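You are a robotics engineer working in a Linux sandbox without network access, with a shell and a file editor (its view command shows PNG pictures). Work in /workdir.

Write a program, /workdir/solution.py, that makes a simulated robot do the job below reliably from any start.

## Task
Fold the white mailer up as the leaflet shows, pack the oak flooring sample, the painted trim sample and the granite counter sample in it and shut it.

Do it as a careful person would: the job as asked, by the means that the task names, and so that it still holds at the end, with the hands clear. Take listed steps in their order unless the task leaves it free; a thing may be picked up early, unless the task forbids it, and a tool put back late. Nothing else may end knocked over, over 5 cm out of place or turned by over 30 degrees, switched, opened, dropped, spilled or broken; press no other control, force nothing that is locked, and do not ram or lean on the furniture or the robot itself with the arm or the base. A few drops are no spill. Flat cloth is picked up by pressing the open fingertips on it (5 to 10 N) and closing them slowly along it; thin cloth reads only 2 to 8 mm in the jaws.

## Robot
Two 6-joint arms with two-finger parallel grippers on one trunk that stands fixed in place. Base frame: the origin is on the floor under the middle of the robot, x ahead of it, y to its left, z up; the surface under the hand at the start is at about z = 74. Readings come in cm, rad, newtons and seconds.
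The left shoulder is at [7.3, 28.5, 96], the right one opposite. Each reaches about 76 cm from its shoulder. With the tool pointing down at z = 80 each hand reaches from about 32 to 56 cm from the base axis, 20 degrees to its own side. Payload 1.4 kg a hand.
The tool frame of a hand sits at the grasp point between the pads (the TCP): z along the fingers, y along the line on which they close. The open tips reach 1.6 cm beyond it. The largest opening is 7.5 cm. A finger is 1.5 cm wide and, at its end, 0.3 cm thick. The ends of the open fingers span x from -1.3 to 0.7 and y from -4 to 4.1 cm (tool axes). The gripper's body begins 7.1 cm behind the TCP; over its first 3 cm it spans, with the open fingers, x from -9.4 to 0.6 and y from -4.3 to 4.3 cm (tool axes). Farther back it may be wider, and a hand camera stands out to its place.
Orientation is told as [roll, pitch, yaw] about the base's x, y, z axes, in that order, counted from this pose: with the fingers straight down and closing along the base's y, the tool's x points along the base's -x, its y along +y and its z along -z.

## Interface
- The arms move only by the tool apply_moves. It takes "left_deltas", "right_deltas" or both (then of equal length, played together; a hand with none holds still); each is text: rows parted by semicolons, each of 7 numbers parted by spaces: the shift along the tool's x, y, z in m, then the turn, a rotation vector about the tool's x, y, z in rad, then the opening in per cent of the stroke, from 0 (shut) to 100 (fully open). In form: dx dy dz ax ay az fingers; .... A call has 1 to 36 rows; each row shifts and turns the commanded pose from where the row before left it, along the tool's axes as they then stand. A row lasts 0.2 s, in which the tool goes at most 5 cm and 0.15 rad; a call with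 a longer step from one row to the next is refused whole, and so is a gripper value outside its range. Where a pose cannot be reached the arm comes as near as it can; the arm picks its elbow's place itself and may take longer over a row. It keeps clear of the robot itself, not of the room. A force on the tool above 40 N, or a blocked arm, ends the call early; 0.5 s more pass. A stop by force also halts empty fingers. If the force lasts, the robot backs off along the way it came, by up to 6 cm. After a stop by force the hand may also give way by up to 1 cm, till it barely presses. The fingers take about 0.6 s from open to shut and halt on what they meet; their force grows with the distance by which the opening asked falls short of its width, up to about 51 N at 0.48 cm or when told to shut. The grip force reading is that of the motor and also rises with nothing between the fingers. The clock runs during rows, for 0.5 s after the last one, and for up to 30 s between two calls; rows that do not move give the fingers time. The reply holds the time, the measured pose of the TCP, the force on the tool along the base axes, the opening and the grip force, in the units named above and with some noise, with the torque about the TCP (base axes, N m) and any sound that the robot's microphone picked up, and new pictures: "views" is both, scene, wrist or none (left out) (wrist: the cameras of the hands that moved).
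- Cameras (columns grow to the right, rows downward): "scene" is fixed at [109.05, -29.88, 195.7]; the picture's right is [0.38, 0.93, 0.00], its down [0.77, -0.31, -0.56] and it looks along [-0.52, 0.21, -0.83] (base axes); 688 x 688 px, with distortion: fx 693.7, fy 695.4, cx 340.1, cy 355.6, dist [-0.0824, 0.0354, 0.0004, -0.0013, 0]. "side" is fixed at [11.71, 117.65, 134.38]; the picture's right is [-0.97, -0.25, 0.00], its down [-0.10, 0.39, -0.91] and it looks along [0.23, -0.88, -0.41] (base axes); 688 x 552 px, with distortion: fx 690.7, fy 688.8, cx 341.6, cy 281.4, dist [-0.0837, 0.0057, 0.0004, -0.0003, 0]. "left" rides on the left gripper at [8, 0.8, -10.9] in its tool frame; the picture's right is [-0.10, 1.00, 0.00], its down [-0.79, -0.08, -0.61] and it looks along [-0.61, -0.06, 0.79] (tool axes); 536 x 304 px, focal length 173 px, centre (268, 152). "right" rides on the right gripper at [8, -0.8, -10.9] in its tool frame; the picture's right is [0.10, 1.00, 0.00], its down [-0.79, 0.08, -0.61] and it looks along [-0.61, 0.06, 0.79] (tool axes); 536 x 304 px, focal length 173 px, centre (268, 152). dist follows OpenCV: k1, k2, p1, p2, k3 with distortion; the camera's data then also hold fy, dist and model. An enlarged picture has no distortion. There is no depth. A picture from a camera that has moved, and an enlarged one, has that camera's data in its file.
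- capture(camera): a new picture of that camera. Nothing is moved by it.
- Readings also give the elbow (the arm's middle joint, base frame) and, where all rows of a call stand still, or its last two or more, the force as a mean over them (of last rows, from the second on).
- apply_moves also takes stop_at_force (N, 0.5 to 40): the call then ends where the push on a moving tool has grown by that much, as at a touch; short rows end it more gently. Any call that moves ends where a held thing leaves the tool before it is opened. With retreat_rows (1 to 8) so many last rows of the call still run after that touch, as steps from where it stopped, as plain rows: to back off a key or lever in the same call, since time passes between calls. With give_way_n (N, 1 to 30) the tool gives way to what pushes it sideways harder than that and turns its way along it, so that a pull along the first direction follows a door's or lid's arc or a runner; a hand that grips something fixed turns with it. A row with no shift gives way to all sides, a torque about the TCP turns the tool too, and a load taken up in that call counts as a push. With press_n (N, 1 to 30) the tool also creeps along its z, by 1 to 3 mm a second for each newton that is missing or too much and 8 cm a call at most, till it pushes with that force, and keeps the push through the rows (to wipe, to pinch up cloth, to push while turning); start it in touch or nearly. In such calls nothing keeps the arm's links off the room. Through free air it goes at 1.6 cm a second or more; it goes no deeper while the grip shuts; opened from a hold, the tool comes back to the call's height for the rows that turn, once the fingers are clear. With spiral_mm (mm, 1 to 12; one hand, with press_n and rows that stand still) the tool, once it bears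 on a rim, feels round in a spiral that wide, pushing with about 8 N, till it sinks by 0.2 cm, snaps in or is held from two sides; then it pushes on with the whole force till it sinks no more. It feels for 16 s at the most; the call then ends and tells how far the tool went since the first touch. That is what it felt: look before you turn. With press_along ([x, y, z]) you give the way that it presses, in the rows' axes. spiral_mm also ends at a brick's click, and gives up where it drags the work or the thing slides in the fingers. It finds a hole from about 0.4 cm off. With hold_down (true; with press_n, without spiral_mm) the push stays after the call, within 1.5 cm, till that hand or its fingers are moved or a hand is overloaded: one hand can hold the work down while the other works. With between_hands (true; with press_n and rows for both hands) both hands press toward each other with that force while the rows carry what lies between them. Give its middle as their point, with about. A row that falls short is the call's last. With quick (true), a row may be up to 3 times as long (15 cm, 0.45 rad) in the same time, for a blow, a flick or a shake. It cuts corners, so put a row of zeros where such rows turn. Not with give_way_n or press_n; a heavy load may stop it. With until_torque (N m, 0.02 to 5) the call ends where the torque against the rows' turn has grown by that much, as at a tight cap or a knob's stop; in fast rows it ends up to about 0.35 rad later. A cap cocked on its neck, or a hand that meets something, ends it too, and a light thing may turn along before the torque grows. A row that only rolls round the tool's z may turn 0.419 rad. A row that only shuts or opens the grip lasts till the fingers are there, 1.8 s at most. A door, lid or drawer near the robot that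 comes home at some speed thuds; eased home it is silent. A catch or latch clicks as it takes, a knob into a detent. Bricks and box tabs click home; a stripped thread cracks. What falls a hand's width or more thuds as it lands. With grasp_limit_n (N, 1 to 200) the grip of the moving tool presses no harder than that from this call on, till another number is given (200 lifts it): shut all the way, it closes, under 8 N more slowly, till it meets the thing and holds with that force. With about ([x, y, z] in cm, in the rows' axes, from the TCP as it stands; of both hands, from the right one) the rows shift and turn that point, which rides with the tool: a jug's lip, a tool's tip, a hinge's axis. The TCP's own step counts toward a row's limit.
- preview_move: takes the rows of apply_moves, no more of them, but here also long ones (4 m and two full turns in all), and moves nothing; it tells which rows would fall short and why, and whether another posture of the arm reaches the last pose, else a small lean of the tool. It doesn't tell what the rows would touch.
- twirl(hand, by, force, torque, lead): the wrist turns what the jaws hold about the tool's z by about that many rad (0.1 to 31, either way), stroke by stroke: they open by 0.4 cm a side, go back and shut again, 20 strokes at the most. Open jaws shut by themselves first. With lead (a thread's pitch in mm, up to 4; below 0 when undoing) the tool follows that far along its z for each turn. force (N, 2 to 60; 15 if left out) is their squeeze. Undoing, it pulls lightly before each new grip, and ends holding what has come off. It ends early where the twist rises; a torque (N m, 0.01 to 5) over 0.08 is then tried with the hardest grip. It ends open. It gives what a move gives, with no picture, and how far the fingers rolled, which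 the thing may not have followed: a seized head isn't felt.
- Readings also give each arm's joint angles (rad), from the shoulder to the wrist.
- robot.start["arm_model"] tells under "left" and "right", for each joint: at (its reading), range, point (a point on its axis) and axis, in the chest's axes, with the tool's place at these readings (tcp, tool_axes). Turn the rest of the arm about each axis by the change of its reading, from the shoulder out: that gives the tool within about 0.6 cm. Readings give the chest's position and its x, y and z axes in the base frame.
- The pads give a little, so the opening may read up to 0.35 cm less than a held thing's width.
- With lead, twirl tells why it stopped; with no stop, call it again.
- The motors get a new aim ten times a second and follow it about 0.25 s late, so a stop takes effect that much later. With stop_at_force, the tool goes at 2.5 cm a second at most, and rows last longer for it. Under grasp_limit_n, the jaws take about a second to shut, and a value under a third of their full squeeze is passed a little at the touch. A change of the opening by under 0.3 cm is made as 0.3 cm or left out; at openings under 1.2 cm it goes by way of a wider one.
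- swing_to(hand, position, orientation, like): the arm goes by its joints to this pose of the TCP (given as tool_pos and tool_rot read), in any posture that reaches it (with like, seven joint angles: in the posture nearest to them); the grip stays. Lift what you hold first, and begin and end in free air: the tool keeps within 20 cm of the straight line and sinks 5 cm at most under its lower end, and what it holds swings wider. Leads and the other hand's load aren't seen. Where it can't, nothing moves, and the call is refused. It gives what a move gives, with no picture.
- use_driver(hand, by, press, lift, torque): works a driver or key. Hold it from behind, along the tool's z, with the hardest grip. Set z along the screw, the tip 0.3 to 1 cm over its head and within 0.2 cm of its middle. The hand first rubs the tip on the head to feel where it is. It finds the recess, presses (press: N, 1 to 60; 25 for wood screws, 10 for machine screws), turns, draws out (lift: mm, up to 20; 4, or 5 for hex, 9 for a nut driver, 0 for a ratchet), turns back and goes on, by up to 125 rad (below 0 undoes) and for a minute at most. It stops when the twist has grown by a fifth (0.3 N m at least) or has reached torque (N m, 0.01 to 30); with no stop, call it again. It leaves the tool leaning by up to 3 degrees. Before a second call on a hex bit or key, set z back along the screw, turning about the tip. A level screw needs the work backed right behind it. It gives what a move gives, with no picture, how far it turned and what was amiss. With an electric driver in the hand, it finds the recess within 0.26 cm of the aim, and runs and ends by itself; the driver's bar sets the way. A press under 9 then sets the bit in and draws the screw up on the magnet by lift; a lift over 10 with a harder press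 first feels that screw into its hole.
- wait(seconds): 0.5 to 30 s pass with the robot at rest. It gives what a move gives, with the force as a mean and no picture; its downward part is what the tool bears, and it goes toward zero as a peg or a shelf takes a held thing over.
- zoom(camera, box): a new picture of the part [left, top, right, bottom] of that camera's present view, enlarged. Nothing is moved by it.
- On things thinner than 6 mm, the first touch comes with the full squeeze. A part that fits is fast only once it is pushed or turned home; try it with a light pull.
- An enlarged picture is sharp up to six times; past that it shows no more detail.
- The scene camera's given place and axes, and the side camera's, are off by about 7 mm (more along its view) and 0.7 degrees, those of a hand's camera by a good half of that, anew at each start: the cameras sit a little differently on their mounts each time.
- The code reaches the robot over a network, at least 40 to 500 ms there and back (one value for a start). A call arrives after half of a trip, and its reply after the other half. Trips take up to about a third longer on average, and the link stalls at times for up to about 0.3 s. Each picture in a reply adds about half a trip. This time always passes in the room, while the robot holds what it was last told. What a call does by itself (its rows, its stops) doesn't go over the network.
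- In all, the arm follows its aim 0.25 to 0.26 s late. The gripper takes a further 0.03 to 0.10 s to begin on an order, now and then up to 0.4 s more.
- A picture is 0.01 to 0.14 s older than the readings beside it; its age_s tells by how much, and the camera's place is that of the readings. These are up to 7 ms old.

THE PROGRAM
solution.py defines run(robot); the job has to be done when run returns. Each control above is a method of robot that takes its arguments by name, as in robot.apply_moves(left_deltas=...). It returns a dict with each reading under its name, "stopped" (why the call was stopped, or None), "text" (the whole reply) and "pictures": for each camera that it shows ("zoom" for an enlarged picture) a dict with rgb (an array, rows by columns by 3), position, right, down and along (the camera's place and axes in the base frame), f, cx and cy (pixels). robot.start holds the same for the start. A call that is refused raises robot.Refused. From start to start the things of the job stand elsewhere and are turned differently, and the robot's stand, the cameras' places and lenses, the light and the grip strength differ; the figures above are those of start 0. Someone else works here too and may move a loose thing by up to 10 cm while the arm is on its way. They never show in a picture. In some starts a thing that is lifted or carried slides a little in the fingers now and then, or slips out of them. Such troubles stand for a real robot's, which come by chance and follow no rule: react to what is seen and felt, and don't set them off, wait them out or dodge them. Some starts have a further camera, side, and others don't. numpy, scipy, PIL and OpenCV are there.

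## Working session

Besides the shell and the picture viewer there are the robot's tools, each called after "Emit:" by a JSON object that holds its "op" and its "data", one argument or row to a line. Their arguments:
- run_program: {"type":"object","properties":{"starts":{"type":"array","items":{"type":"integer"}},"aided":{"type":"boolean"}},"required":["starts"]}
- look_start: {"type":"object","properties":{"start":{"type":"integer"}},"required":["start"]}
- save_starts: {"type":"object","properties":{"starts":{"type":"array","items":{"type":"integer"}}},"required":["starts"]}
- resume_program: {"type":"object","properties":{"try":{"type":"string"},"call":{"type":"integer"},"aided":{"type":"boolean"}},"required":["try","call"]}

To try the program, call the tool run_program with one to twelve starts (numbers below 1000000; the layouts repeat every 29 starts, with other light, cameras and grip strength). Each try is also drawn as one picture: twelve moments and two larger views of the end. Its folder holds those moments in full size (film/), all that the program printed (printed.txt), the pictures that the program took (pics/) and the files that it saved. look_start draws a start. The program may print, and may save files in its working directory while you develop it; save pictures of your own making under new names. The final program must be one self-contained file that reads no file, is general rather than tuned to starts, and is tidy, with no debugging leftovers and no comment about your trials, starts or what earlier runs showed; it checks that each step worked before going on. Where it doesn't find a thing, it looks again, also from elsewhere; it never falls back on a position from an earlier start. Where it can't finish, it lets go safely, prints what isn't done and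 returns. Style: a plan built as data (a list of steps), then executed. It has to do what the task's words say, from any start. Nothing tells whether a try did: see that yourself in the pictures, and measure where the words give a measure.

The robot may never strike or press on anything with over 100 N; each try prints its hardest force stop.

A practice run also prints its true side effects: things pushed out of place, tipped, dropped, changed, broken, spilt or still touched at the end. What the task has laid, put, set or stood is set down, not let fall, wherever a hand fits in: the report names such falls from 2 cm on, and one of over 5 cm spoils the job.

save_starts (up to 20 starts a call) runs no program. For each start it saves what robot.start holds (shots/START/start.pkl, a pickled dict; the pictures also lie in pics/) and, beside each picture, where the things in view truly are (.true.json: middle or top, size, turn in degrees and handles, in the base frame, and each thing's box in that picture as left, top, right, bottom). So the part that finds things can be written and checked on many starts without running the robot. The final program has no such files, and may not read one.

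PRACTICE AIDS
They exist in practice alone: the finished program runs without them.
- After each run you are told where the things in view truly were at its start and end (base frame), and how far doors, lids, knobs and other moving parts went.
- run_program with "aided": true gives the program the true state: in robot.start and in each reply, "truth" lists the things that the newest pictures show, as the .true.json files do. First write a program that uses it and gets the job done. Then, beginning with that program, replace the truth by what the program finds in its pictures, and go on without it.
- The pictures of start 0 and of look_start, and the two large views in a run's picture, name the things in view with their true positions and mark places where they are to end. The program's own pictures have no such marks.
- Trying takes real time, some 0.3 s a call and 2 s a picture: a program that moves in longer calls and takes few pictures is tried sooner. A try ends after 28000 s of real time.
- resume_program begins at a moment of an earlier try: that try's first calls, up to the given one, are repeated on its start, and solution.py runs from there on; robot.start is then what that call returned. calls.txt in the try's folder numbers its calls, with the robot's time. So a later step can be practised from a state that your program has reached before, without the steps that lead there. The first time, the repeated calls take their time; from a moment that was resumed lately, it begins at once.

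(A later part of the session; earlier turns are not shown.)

View /workdir/pics/m.png

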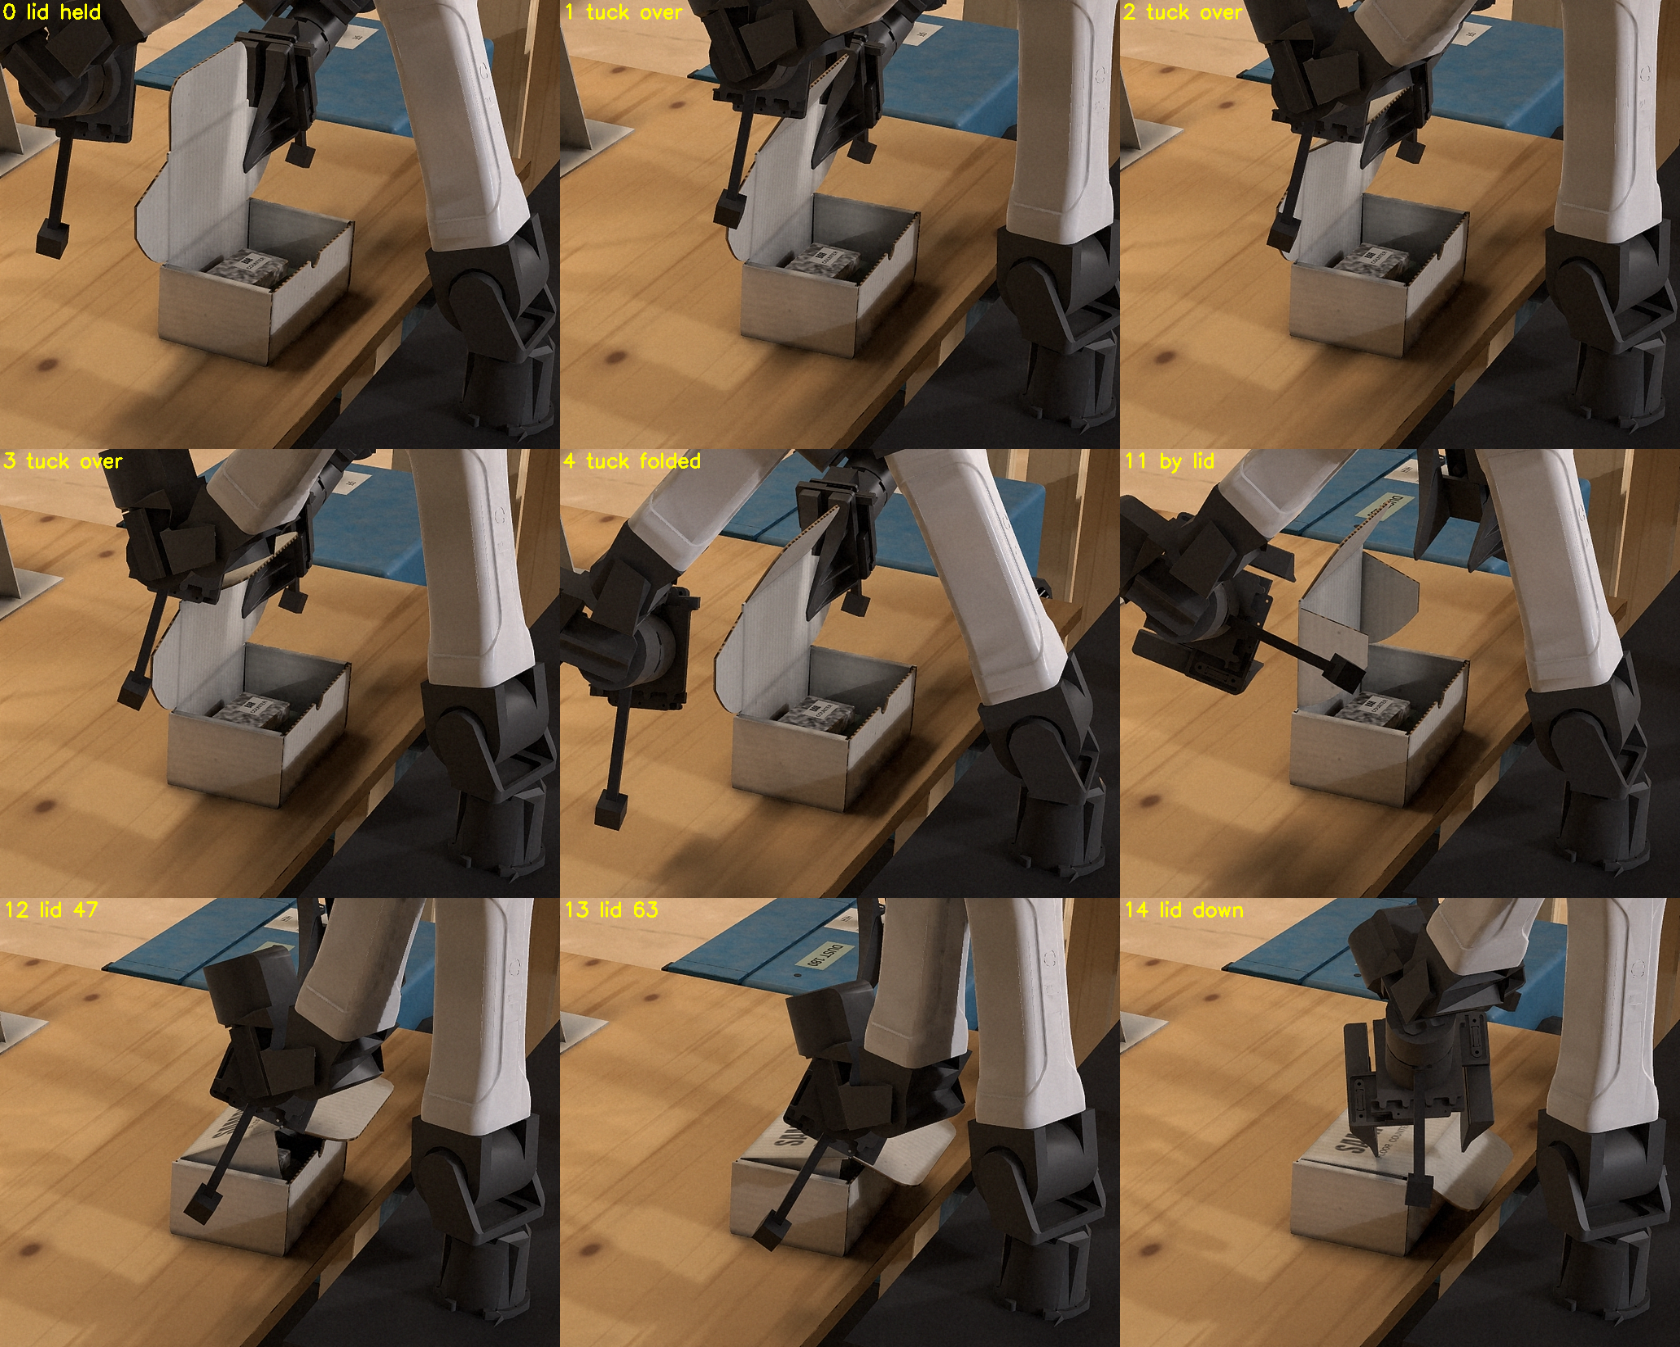

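```bash
cd /workdir; ls dev dev/src dev/exp; wc -l dev/src/*
```

```text
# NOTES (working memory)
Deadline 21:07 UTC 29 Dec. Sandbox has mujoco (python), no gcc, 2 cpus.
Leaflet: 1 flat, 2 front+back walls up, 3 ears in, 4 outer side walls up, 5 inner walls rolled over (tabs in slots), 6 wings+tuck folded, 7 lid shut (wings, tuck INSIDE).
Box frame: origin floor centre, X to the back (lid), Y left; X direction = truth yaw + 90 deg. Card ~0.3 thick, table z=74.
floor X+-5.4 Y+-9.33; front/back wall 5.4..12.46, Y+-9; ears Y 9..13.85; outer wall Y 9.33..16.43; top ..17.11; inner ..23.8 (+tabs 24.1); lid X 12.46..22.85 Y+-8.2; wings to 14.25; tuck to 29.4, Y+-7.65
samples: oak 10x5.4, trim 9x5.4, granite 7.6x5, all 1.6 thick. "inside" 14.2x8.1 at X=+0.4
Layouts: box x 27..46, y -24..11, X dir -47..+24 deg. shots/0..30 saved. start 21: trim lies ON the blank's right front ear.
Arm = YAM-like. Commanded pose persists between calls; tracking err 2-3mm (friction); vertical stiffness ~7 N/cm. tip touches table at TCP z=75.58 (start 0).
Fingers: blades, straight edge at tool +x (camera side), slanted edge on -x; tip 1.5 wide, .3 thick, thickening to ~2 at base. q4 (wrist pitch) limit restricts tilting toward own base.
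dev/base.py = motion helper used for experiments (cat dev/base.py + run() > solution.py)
REAL SIM IS SLOW: ~8 s real per sim s + ~4.5 min overhead per run. log to log.txt not print (reply echoes prints). dev/last.sh shows log+montage (pics/m.png)
Friction-lift of flat flap edge w/ fingertip works up to ~20deg w/ 4-8N preload (lateral arm stiffness ~2.7N/cm, deadband .5cm), then slips; crease elastic at <=8deg, k~0.8 Ncm/deg per 10.5cm. Holding with 12N slid at ~9N push.
Starts in one run_program call run IN PARALLEL (>=4). Reply costs ~1.5k tokens per start. dev/lg.sh RUN shows log; dev/mont.py RUN 'pattern' cols width -> pics/m.png
Friction lift WORKS with open jaws, INNER pad face of outer finger, tool tilt 10deg toward flap, N=7.5N radial + 2.5N tangential, hold hand ~22N (ear to 83deg, inner wall to 68). Outer face of closed fingers slipped at 22deg.
Crease set: 83->40, 68->33, 22->8.5, 6->0.4; peak moment at ~15deg then softens. When a row is 'out of reach' the commanded pose resets (must resync).
Run 009: ear set: 70->33,118->59,154->78,172->92 (1s), 172 held +5s ->103 (CREEP). inner wall 154/top 26 -> 82/10 (inner yields first, top little). Over-bend by pushing with closed tip along arc r=3.6..5 works.
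Single-point hold: blank PIVOTS if push line misses the hold point (start 24).
data: runs/009_start3/prev.pkl (previews), runs/009_start10/pics.pkl (hand cam pics), runs/009_*/log.pkl (cmd vs readings)
dev:
A.txt
B.txt
C.txt
a.py
b.py
base.py
blank.py
build.sh
c.py
calib.py
calls.py
coll.py
coll2.py
coll3.py
coll4.py
coll5.py
coll6.py
edges.py
exp
fithand.py
fitk.py
hs.py
kin.py
l14.py
lay.py
lg.sh
mont.py
oh.py
pre.py
r1.py
rectall.py
rectbase.py
resume.py
rho.py
sim.py
src
st
static.py
t.py
top.py

dev/exp:
e11.py
e14.py
e15.py
e16.py
e17.py
e18.py
e19.py
e20.py
e21.py
e22.py
e23.py
e24.py
e25.py
e26.py
e27.py
e28.py
e29.py
head.py
state.py

dev/src:
10_model.py
20_arm.py
30_truth.py
40_hands.py
50_steps.py
  109 dev/src/10_model.py
  189 dev/src/20_arm.py
   30 dev/src/30_truth.py
  139 dev/src/40_hands.py
  326 dev/src/50_steps.py
  793 total
```

```bash
cd /workdir/dev; cat src/10_model.py src/20_arm.py
```

```text
"""Folds the white mailer, packs the three samples in it and shuts it.

Lengths are in cm, forces in N. The mailer's frame has its origin on the table under the middle
of its floor, X toward the lid and Y to the left. Moves are written for the left side and
mirrored for the right one.
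"""
import re
from collections import namedtuple

import cv2
import numpy as np
from scipy.spatial.transform import Rotation

X, Y, Z = np.eye(3)
LEFT, RIGHT = 1, -1
SIDES = (LEFT, RIGHT)
NAME = {LEFT: "left", RIGHT: "right"}
TABLE = 74.0
CARD = 0.3


class Trouble(Exception):
    """A step did not come out as it should."""


def vec(*parts):
    return np.array(parts, float)


def unit(v):
    return v / np.linalg.norm(v)


def cos(degrees):
    return np.cos(np.radians(degrees))


def sin(degrees):
    return np.sin(np.radians(degrees))


def cross(a, b):
    return np.array([a[1] * b[2] - a[2] * b[1], a[2] * b[0] - a[0] * b[2], a[0] * b[1] - a[1] * b[0]])


def rotation(vector):
    return cv2.Rodrigues(np.asarray(vector, float))[0]


def rotvec(matrix):
    return Rotation.from_matrix(matrix).as_rotvec()


def about(axis, degrees):
    return rotation(np.radians(degrees) * axis)


def wrapped(degrees, period=360):
    return (degrees + period / 2) % period - period / 2


# ---------------------------------------------------------------- the blank

Panel = namedtuple("Panel", "parent hinge axis outline")


def cut_blank():
    """The flat blank's panels, parents first; a positive angle about `axis` folds a panel up."""
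    def both_halves(half):
        return half + [(x, -y) for x, y in half[::-1]]

    panels = {
        "floor": (None, (0, 0), Z, both_halves([(-5.4, 9.33), (5.4, 9.33)])),
        "front wall": ("floor", (-5.4, 0), Y, both_halves([(-5.4, 9), (-12.46, 9)])),
        "back wall": ("floor", (5.4, 0), -Y, both_halves([(5.4, 9), (12.46, 9)])),
        "lid": ("back wall", (12.46, 0), -Y, both_halves([(12.46, 8.2), (22.85, 8.2)])),
        "tuck": ("lid", (22.85, 0), -Y,
                 both_halves([(22.85, 7.65), (27.5, 7.65), (28.45, 7.4), (29.15, 6.7), (29.4, 5.75)])),
    }
    ear = [(5.75, 9), (12.2, 9), (12.15, 11.5), (10.7, 13.85), (6.1, 13.85), (5.75, 13.5)]
    wing = [(12.85, 8.2), (22.3, 8.2), (20.2, 14.25), (17.3, 14.2), (15.5, 13), (14, 11.5), (13, 9.5)]
    for side in SIDES:
        own = NAME[side] + " "
        for name, parent, outline in (
                ("front ear", "front wall", [(-x, y) for x, y in ear]),
                ("back ear", "back wall", ear),
                ("outer wall", "floor", [(-5.55, 9.33), (5.55, 9.33), (5.55, 16.43), (-5.55, 16.43)]),
                ("wall top", own + "outer wall", [(-5.2, 16.43), (5.2, 16.43), (5.2, 17.11), (-5.2, 17.11)]),
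                ("inner wall", own + "wall top", [(-5.15, 17.11), (5.15, 17.11), (4.85, 23.8), (-4.85, 23.8)]),
                ("wing", "lid", wing)):
            panels[own + name] = (parent, (0, side * outline[0][1]), side * X, [(x, side * y) for x, y in outline])
    return {name: Panel(parent, vec(*hinge, CARD / 2), axis, np.array([(x, y, CARD / 2) for x, y in outline]))
            for name, (parent, hinge, axis, outline) in panels.items()}


PANELS = cut_blank()
CREASES = [name for name in PANELS if name != "floor"]


def panel_frames(angles):
    """Each panel's rotation and shift from its flat place, given the creases' angles in degrees."""
    frames = {"floor": (np.eye(3), np.zeros(3))}
    for name in CREASES:
        panel = PANELS[name]
        turn, (parent_turn, parent_shift) = about(panel.axis, angles[name]), frames[panel.parent]
        frames[name] = (parent_turn @ turn, parent_turn @ (panel.hinge - turn @ panel.hinge) + parent_shift)
    return frames


# ---------------------------------------------------------------- the arms

DOWN = np.diag([-1.0, 1.0, -1.0])
FINGERTIP = vec(0, 0, 1.6)
FULL_GAP = 7.5

Key = namedtuple("Key", "position turn gap push pace lever", defaults=[FINGERTIP])
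Key.__doc__ = "A TCP pose, the jaws' gap, the force to exert, the cm per row on the way and the tool's point that exerts it."


class Arm:
    """Kinematics and joint springs of one arm, and what it was last told."""

    UPPER, FORE, KINK, WRIST, TOOL = 26.4, 25.224, 0.2402, 7.41, vec(4.43, 0, 16.61)
    LOW = vec(-2.58, -1.535, 0.035, -1.535, -1.535, -2.059)
    HIGH = vec(2.58, 2.059, 3.054, 1.535, 1.535, 2.059)
    STIFFNESS = vec(7000, 6900, 6300, 1570, 1280, 1120)
    FRICTION = vec(30, 70, 65, 14, 12, 7)

    def __init__(self, side, reply):
        self.side, self.name, self.base = side, NAME[side], vec(6, 30 * side, 96)
        self.offset = np.zeros(6)
        self.trim = np.zeros(6)
        self.lead = np.zeros(6)
        self.read(reply)
        self.take_over(self.gap)
        if np.linalg.norm(rotvec(self.told[1] @ DOWN)) < 0.04:
            self.told = (self.told[0], DOWN)

    def read(self, reply):
        self.reading = (np.array(reply[self.name + "_tool_pos"], float),
                        Rotation.from_euler("xyz", reply[self.name + "_tool_rot"]).as_matrix() @ DOWN)
        self.joints = self.solve(*self.reading)[0]
        self.gap = reply[self.name + "_gripper_width"]
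        self.force = np.array(reply[self.name + "_force"], float)

    def take_over(self, gap):
        """Goes on from where the arm stands."""
        self.told = self.reading
        self.key = Key(*self.pose(), gap, np.zeros(3), 3)
        self.aim = self.joints + self.offset

    def fall_back(self, before, after, lack):
        """Goes on from a row that ended so many cm short."""
        (position, turn), self.key, self.aim = after
        step = position - before[0][0]
        self.told = (position - step * min(1, lack / (np.linalg.norm(step) + 1e-9)), turn)

    def pose(self):
        return self.chain(self.joints + self.offset)[:2]

    def chain(self, q):
        """The TCP's position and turn, and a point on each joint's axis with that axis."""
        out = vec(np.cos(q[0]), np.sin(q[0]), 0)
        across = vec(-out[1], out[0], 0)

        def ray(angle):
            return np.sin(angle) * out + np.cos(angle) * Z

        shoulder = self.base + 2 * out
        elbow = shoulder + self.UPPER * ray(q[1])
        pitch = elbow + self.FORE * ray(q[1] + q[2] - self.KINK)
        link, yaw_axis = ray(q[1:4].sum()), ray(q[1:4].sum() + np.pi / 2)
        wrist = pitch + self.WRIST * link
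        z = np.cos(q[4]) * link + np.sin(q[4]) * cross(yaw_axis, link)
        x = np.cos(q[5]) * yaw_axis + np.sin(q[5]) * cross(z, yaw_axis)
        turn = np.column_stack([x, cross(z, x), z])
        return (wrist + turn @ self.TOOL, turn, np.array([self.base, shoulder, elbow, pitch, wrist, wrist]),
                np.array([Z, across, across, across, yaw_axis, z]))

    def solve(self, position, turn):
        """The joint angles of a pose, and by how many rad they keep off the nearest limit."""
        wrist, z = position - turn @ self.TOOL - self.base, turn[:, 2]
        swing = np.arctan2(wrist[1], wrist[0])
        out = vec(np.cos(swing), np.sin(swing), 0)
        yaw = -np.arcsin(np.clip(z @ vec(-out[1], out[0], 0), -1, 1))
        dip = np.arctan2(z @ out, z[2]) % (2 * np.pi)
        yaw_axis = np.cos(dip) * out - np.sin(dip) * Z
        roll = np.arctan2(turn[:, 0] @ cross(z, yaw_axis), turn[:, 0] @ yaw_axis)
        far, high = wrist @ out - 2 - self.WRIST * np.sin(dip), wrist[2] - self.WRIST * np.cos(dip)
        span = np.hypot(far, high)
        bend = np.arccos(np.clip((span ** 2 - self.UPPER ** 2 - self.FORE ** 2) / (2 * self.UPPER * self.FORE), -1, 1))
        lift = np.arctan2(far, high) - np.arctan2(self.FORE * np.sin(bend), self.UPPER + self.FORE * np.cos(bend))
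        q = vec(swing, lift, bend + self.KINK, dip - lift - bend - self.KINK, yaw, roll)
        return q, min((q - self.LOW).min(), (self.HIGH - q).min(), (self.UPPER + self.FORE - span) / 10)

    def torques(self, q, key):
        position, turn, points, axes = self.chain(q)
        return np.cross(axes, position + turn @ key.lever - points) @ key.push

    def row(self, key):
        """The row that brings the true hand to the key, allowing for soft joints and their friction."""
        q, margin = self.solve(key.position, key.turn)
        if margin < 0 and not getattr(self, 'warned', 0): self.warned = 1; log('      IK', self.name, np.round(q, 2), '%.2f' % margin)
        slack = self.FRICTION / self.STIFFNESS
        self.lead = np.clip(self.lead + q - self.aim, -slack, slack)
        order = q - self.offset + self.trim + self.lead + self.torques(q, key) / self.STIFFNESS
        position, turn = self.chain(np.clip(order, self.LOW + 0.01, self.HIGH - 0.01))[:2]
        shift, spin = self.told[1].T @ (position - self.told[0]), rotvec(self.told[1].T @ turn)
        shift, spin = (np.round(v * min(1, most / (np.linalg.norm(v) + 1e-9)), 5)
                       for v, most in ((shift / 100, 0.049), (spin, 0.148)))
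        self.told = (self.told[0] + self.told[1] @ shift * 100, self.told[1] @ rotation(spin))
        self.key, self.aim = key, q
        return " ".join("%.5f" % v for v in (*shift, *spin)) + " %.1f" % min(100, 100 * key.gap / FULL_GAP)

    def between(self, keys):
        """One key for each row on straight lines through the keys."""
        rows, last = [], self.key
        for key in keys:
            spin = rotvec(last.turn.T @ key.turn)
            count = int(max(1, *np.ceil([np.linalg.norm(key.position - last.position) / key.pace - 1e-6,
                                         np.linalg.norm(spin) / 0.13, np.linalg.norm(key.push - last.push) / 6,
                                         abs(key.gap - last.gap) / 2.6])))
            for share in np.arange(1, count + 1) / count:
                position, gap, push = (a + (b - a) * share for a, b in (
                    (last.position, key.position), (last.gap, key.gap), (last.push, key.push)))
                rows.append(key._replace(position=position, turn=last.turn @ rotation(spin * share), gap=gap, push=push))
            last = key
        return rows

    def swing(self, start, end):
        """Keys from one pose to another by the joints."""
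        a, b = self.solve(start.position, start.turn)[0], self.solve(end.position, end.turn)[0]
        coarse = [self.chain(q)[:2] for q in np.linspace(a, b, 9)]
        count = int(1 + 8 * max(max(np.linalg.norm(p - q) / 4.2, np.linalg.norm(rotvec(r.T @ s)) / 0.125)
                                for (p, r), (q, s) in zip(coarse, coarse[1:])))
        return [Key(*self.chain(a + (b - a) * share)[:2], start.gap + (end.gap - start.gap) * share, end.push, 4.5)
                for share in np.arange(1, count + 1) / count]


class Rig:
    """Plays keys on the two arms."""

    def __init__(self, robot):
        self.robot, self.reply, self.clicks = robot, robot.start, 0
        self.arms = {side: Arm(side, robot.start) for side in SIDES}

    def take(self, reply):
        self.reply = reply
        self.clicks += (reply.get("heard") or "").count("click")
        for arm in self.arms.values():
            arm.read(reply)
        return reply

    def move(self, paths, carrying=False, **options):
        """Plays a list of keys on each of the given sides, together.

        Card that gives way in the jaws ends a call like a lost load; unless a load is carried, the move goes on.
        """
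        rows = {side: self.arms[side].between(keys) for side, keys in paths.items()}
        count = max(map(len, rows.values()))
        rows = {side: keys + keys[-1:] * (count - len(keys)) for side, keys in rows.items()}
        for first in range(0, count, 36):
            deltas, trail = {}, {}
            for side, keys in rows.items():
                arm = self.arms[side]
                trail[side], texts = [(arm.told, arm.key, arm.aim)], []
                for key in keys[first:first + 36]:
                    texts.append(arm.row(key))
                    trail[side].append((arm.told, arm.key, arm.aim))
                deltas[NAME[side] + "_deltas"] = ";".join(texts)
            reply = self.take(self.robot.apply_moves(**deltas, **options))
            if reply["stopped"]:
                for side in rows:
                    self.arms[side].take_over(self.arms[side].key.gap)
                given = re.search(r"row (\d+).*held thing left", reply["stopped"])
                if carrying or not given:
                    raise Trouble(reply["stopped"])
                done = min(first + int(given[1]), count - 1)
                for side, keys in rows.items():
                    self.arms[side].key = keys[done]
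                return self.move({side: keys[done:] for side, keys in rows.items()}, count == 1, **options)
            short = re.findall(r"(left|right) hand out of reach.*?row (\d+).*?short by ([\d.]+) cm", reply["text"])
            if short:
                row = min(int(number) for _, number, _ in short)
                for side in rows:
                    lack = sum(float(cm) for name, _, cm in short if name == NAME[side])
                    self.arms[side].fall_back(trail[side][row - 1], trail[side][row], lack)
                raise Trouble("the %s hand fell short" % short[0][0])

    def settle(self, side):
        """In free air, takes up what the arm lacks to its key."""
        arm = self.arms[side]
        arm.trim = np.clip(arm.trim + 0.8 * (arm.aim - arm.joints - arm.offset), -0.05, 0.05)

    def wait(self, seconds):
        self.take(self.robot.wait(seconds=seconds))
```

```bash
cd /workdir/dev; cat src/30_truth.py src/40_hands.py
```

```text
import os
SHOOT=('outer half','inner down','flap gripped','front creased','front folded','wall held','slid','rocked','straddled','right off','front ear','released','ear lifted','ear folded','inner lifted','over ear','left off','back held','outer up','clamped','side let go','gripped','over box','packed','lid held','tuck folded','lid let go','wings let go','by lid','end')
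class Eyes:
    """Stand-in for vision: reads the truth."""
    def __init__(self, rig):
        self.rig=rig; self.angle={n:0. for n in CREASES}; self.place=np.zeros(3); self.n=0; self.shown={}; self.samples={}; self.note(rig.reply)
    def note(self,r):
        for t in r.get('truth') or []:
            n=t['name']
            if n=='white mailer': self.tilt=t.get('tilt') or 0; h=wrapped(t['yaw']+90); self.place=vec(*(np.array(t['centre'][:2])-(5.4 if self.angle['back wall']>5 else -5.4)*(1-cos(self.tilt))*vec(cos(h),sin(h))),h)
            elif 'now' in t and n.startswith('white mailer'): self.angle[n[13:].replace('lid wing','wing').replace('tuck flap','tuck')]=t['now']
            elif 'sample' in n: self.samples[n]=t
    def look(self,tag='',at=(0,0,4),rad=24):
        if self.angle['right outer wall']>80 and self.angle['right inner wall']>80: at=(0,0,9); rad=26
        R=self.rig.robot
        if hasattr(R,'snap'): self.note(self.rig.take(R.wait(.3))); R.snap(tag)
        else:
            if not hasattr(self,'fixed'):
                try: self.fixed='side',R.capture(camera='side')['pictures']['side']
                except R.Refused: self.fixed='scene',R.capture(camera='scene')['pictures']['scene']
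            name,cam=self.fixed
            P=vec(*self.place[:2],TABLE)+about(Z,self.place[2])@vec(*at)-cam['position']; u,v=vec(P@cam['right'],P@cam['down'])/(P@cam['along'])*cam['f']+[cam['cx'],cam['cy']]; r=rad*cam['f']/np.linalg.norm(P); H,W=cam['rgb'].shape[:2]
            if tag in SHOOT:
                for c in ('left','right'): self.note(R.capture(camera=c))
            if tag in ('back held','side let go','wings let go','end'): self.note(R.capture(camera='scene'))
            o=R.zoom(camera=name,box=[int(max(0,u-r)),int(max(0,v-r*H/W)),int(min(W,u+r)),int(min(H,v+r*H/W))]); self.note(o)
            im=o['pictures']['zoom']['rgb'][...,::-1].copy(); cv2.putText(im,'%d %s'%(self.n,tag),(3,22),0,.8,(0,255,255),2); cv2.imwrite('s%02d.png'%self.n,im); self.n+=1
        if tag not in os.environ.get("QUIET","").split(","): log('%d %-12s t%.0f'%(self.n-1,tag,self.rig.reply['t']),np.round(self.place,1),'tilt %.0f'%self.tilt,' '.join('%s=%.0f'%(''.join(w[0] for w in n.split()) if ' ' in n else n,a) for n,a in self.angle.items() if abs(a-self.shown.get(n,0))>1.5 and not self.shown.update({n:a})),*([] if hasattr(R,'snap') else ['\n        ']+['%s tip %s gap %.2f F %s'%(NAME[s][0],np.round(about(Z,-self.place[2])@(a.pose()[0]+a.pose()[1]@FINGERTIP-vec(*self.place[:2],TABLE)),1),a.gap,np.round(a.force)) for s,a in self.rig.arms.items()]))


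# ---------------------------------------------------------------- moves in the mailer's frame

def tool(heading=0, lean=0, bank=0):
    """A turn of the left tool: about the vertical, then fingers forward, then fingers toward its right."""
    return about(Z, heading) @ about(Y, -lean) @ about(X, -bank) @ DOWN


def sided(side, name):
    return NAME[side] + " " + name


class Hands:
    """The moves that the steps are made of."""

    def __init__(self, rig, eyes):
        self.rig, self.eyes = rig, eyes

    def frame(self, side, place=None):
        """The matrix and origin that take the mailer's frame, mirrored for the right side, to the base."""
        x, y, heading = self.eyes.place if place is None else place
        return about(Z, heading) @ np.diag([1, side, 1]), vec(x, y, TABLE)

    def key(self, side, at, turn, gap=0, finger=0, push=(0, 0, 0), pace=3, place=None):
        """The key with the fingertips' middle (or the pad of finger +1 or -1) at a point."""
        axes, origin = self.frame(side, place)
        position = origin + axes @ (vec(*at) - turn @ (FINGERTIP + finger * gap / 2 * Y))
        return Key(position, axes @ turn @ np.diag([1, side, 1]), gap, axes @ vec(*push), pace)

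    def tip(self, side, finger=0):
        """Where the fingertips have got to."""
        arm, (axes, origin) = self.rig.arms[side], self.frame(side)
        position, turn = arm.pose()
        return axes.T @ (position + turn @ (FINGERTIP + side * finger * arm.gap / 2 * Y) - origin)

    def move(self, side, *keys, **options):
        self.rig.move({side: keys}, **options)

    def route(self, side, key, height=9):
        """Keys that go up to the height, swing over and come down to the key."""
        arm = self.rig.arms[side]
        start, end = (k._replace(position=vec(*k.position[:2], max(k.position[2], TABLE + height + 1.6)),
                                 push=np.zeros(3), pace=4) for k in (arm.key, key))
        return [arm.key._replace(push=np.zeros(3))] * 2 * bool(arm.key.push.any()) + [start] + arm.swing(start, end) + [key]

    def reach(self, keys, height=9):
        """Brings the hands to keys in free air."""
        paths = {side: self.route(side, key, height) for side, key in keys.items()}
        if len(paths) == 2:
            shifts = [key.position[1] - self.rig.arms[side].key.position[1] for side, key in keys.items()]
            behind = RIGHT if sum(shifts) > 0 else LEFT
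            paths[behind] = [self.rig.arms[behind].key] * int(min(6, abs(sum(shifts)) / 4)) + paths[behind]
        self.rig.move(paths)
        for side in keys:
            self.rig.settle(side)

    def rest_key(self, side):
        return self.key(side, (-4, 25, 13), tool(-30, 15), FULL_GAP)

    def rest(self, *sides):
        self.reach({side: self.rest_key(side) for side in sides})

    def let_go(self, side, gap, away):
        """Eases off where the hand stands, opens it and takes it away."""
        arm = self.rig.arms[side]
        key = Key(*arm.pose(), arm.key.gap, np.zeros(3), 3)
        self.move(side, key, key._replace(gap=gap), key._replace(gap=gap),
                  key._replace(gap=gap, position=key.position + self.frame(side)[0] @ away))

    @staticmethod
    def moved(key, start, end):
        """The key as it lies once the mailer has gone from one place to another."""
        turn = about(Z, end[2] - start[2])
        return key._replace(position=vec(*end[:2], 0) + turn @ (key.position - vec(*start[:2], 0)), turn=turn @ key.turn)

    def carry(self, sides, place):
        """Takes the mailer to a place with the hands that grip it."""
        start = self.eyes.place
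        self.rig.move({side: [self.moved(self.rig.arms[side].key, start, on)._replace(push=-3 * Z, pace=1.2)
                              for on in np.linspace(start, place, 5)[1:]] for side in sides})
        self.eyes.look('carried')

    def press_keys(self, side, at, turn, force):
        """The keys above a point of the flat card, on it and pressing on it."""
        return (self.key(side, (*at, 2.5), turn), self.key(side, (*at, 0), turn, pace=1.3),
                self.key(side, (*at, CARD), turn, push=-force * Z))

    def floor_hold(self, side):
        return self.press_keys(side, (4, 6), tool(-10, 5, 15), 20)

    def arrive(self, side, key, hold, height=9):
        """Brings one hand to a key in free air, and the other down on the blank unless it is there already."""
        held = self.rig.arms[-side].key
        if held.push.any() and np.linalg.norm(held.position - hold[-1].position) < 1.2:
            self.reach({side: key}, height)
        else:
            self.reach({side: key, -side: hold[0]}, height)
            self.move(-side, *hold[1:])

    def lift_edge(self, side, hinge, width, bank, top):
        """Presses a pad against a side flap's edge and swings it up, while the other hand holds the blank.

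        A short first stroke leaves the edge a little off the table, where the pad gets a sure purchase on it.
        """
        def key(at, **more):
            return self.key(side, at, tool(0, 0, bank), 5.5, 1, **more)

        def preload():
            return [key(edge, push=-share * press * Y - 3.5 * Z, pace=0.8) for share in (0, 0.5, 1)]

        def swung(angle, load=1):
            ray, onward = vec(0, cos(angle), sin(angle)), vec(0, -sin(angle), cos(angle))
            push = np.interp(angle, (0, 10), (-1, 1.5)) * onward - np.interp(angle, (20, 60), (press, 3)) * ray
            return key(edge - width * Y + np.interp(angle, (70, 105), (width, width - 1)) * ray, push=load * push, pace=5)

        edge, press = vec(*hinge, 0) + width * Y, 7.5
        self.arrive(side, key(edge + 1.4 * Y + 2.6 * Z), self.floor_hold(-side))
        self.move(side, key(edge + 1.4 * Y - 0.2 * Z, pace=1.4), key(edge + 1.4 * Y, push=-3 * Z), *preload())
        log('      pre', np.round(self.tip(side, 1) - edge, 2), 'F', (self.frame(side)[0].T @ self.rig.arms[side].force).round(0))
        edge = self.tip(side, 1) - max(0, (self.tip(side, 1) - edge)[1] - 0.3) * Y
        self.move(side, *map(swung, (0, 5, 10, 16, 22)), swung(22, 0), key(edge + Y + Z), key(edge + Y), key(edge + Y, push=-3 * Z),
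                  *preload(), *map(swung, (0, 7, 16, *np.linspace(32, top, 5), top, top, top)), swung(top, 0),
                  key(edge - width * Y + vec(0, 1.5, 14), pace=2))

    def crease(self, side, hinge, flat, normal, radius, turn, start, end, dwell, force, overlap=0):
        """Keys that push a flap round its hinge with the shut fingers, keep it there and let it come back.

        While the flap is too low for the tips to get under it, its edge lies `overlap` up the fingers.
        """
        def key(angle, push, pace=1.4):
            ray, onward = cos(angle) * flat + sin(angle) * normal, cos(angle) * normal - sin(angle) * flat
            at = hinge + radius * ray - 0.6 * onward
            if overlap and turn[:, 2] @ onward < 0:
                at = at + overlap * (ray + turn[:, 2])
            return self.key(side, at, turn, push=push * onward, pace=pace)

        keys = [key(angle, force) for angle in np.linspace(start, end, 2 + int((end - start) / 20))]
        return keys + keys[-1:] * round(dwell / 0.2) + [key(end - 20, 0), key(end - 40, 0)]
```

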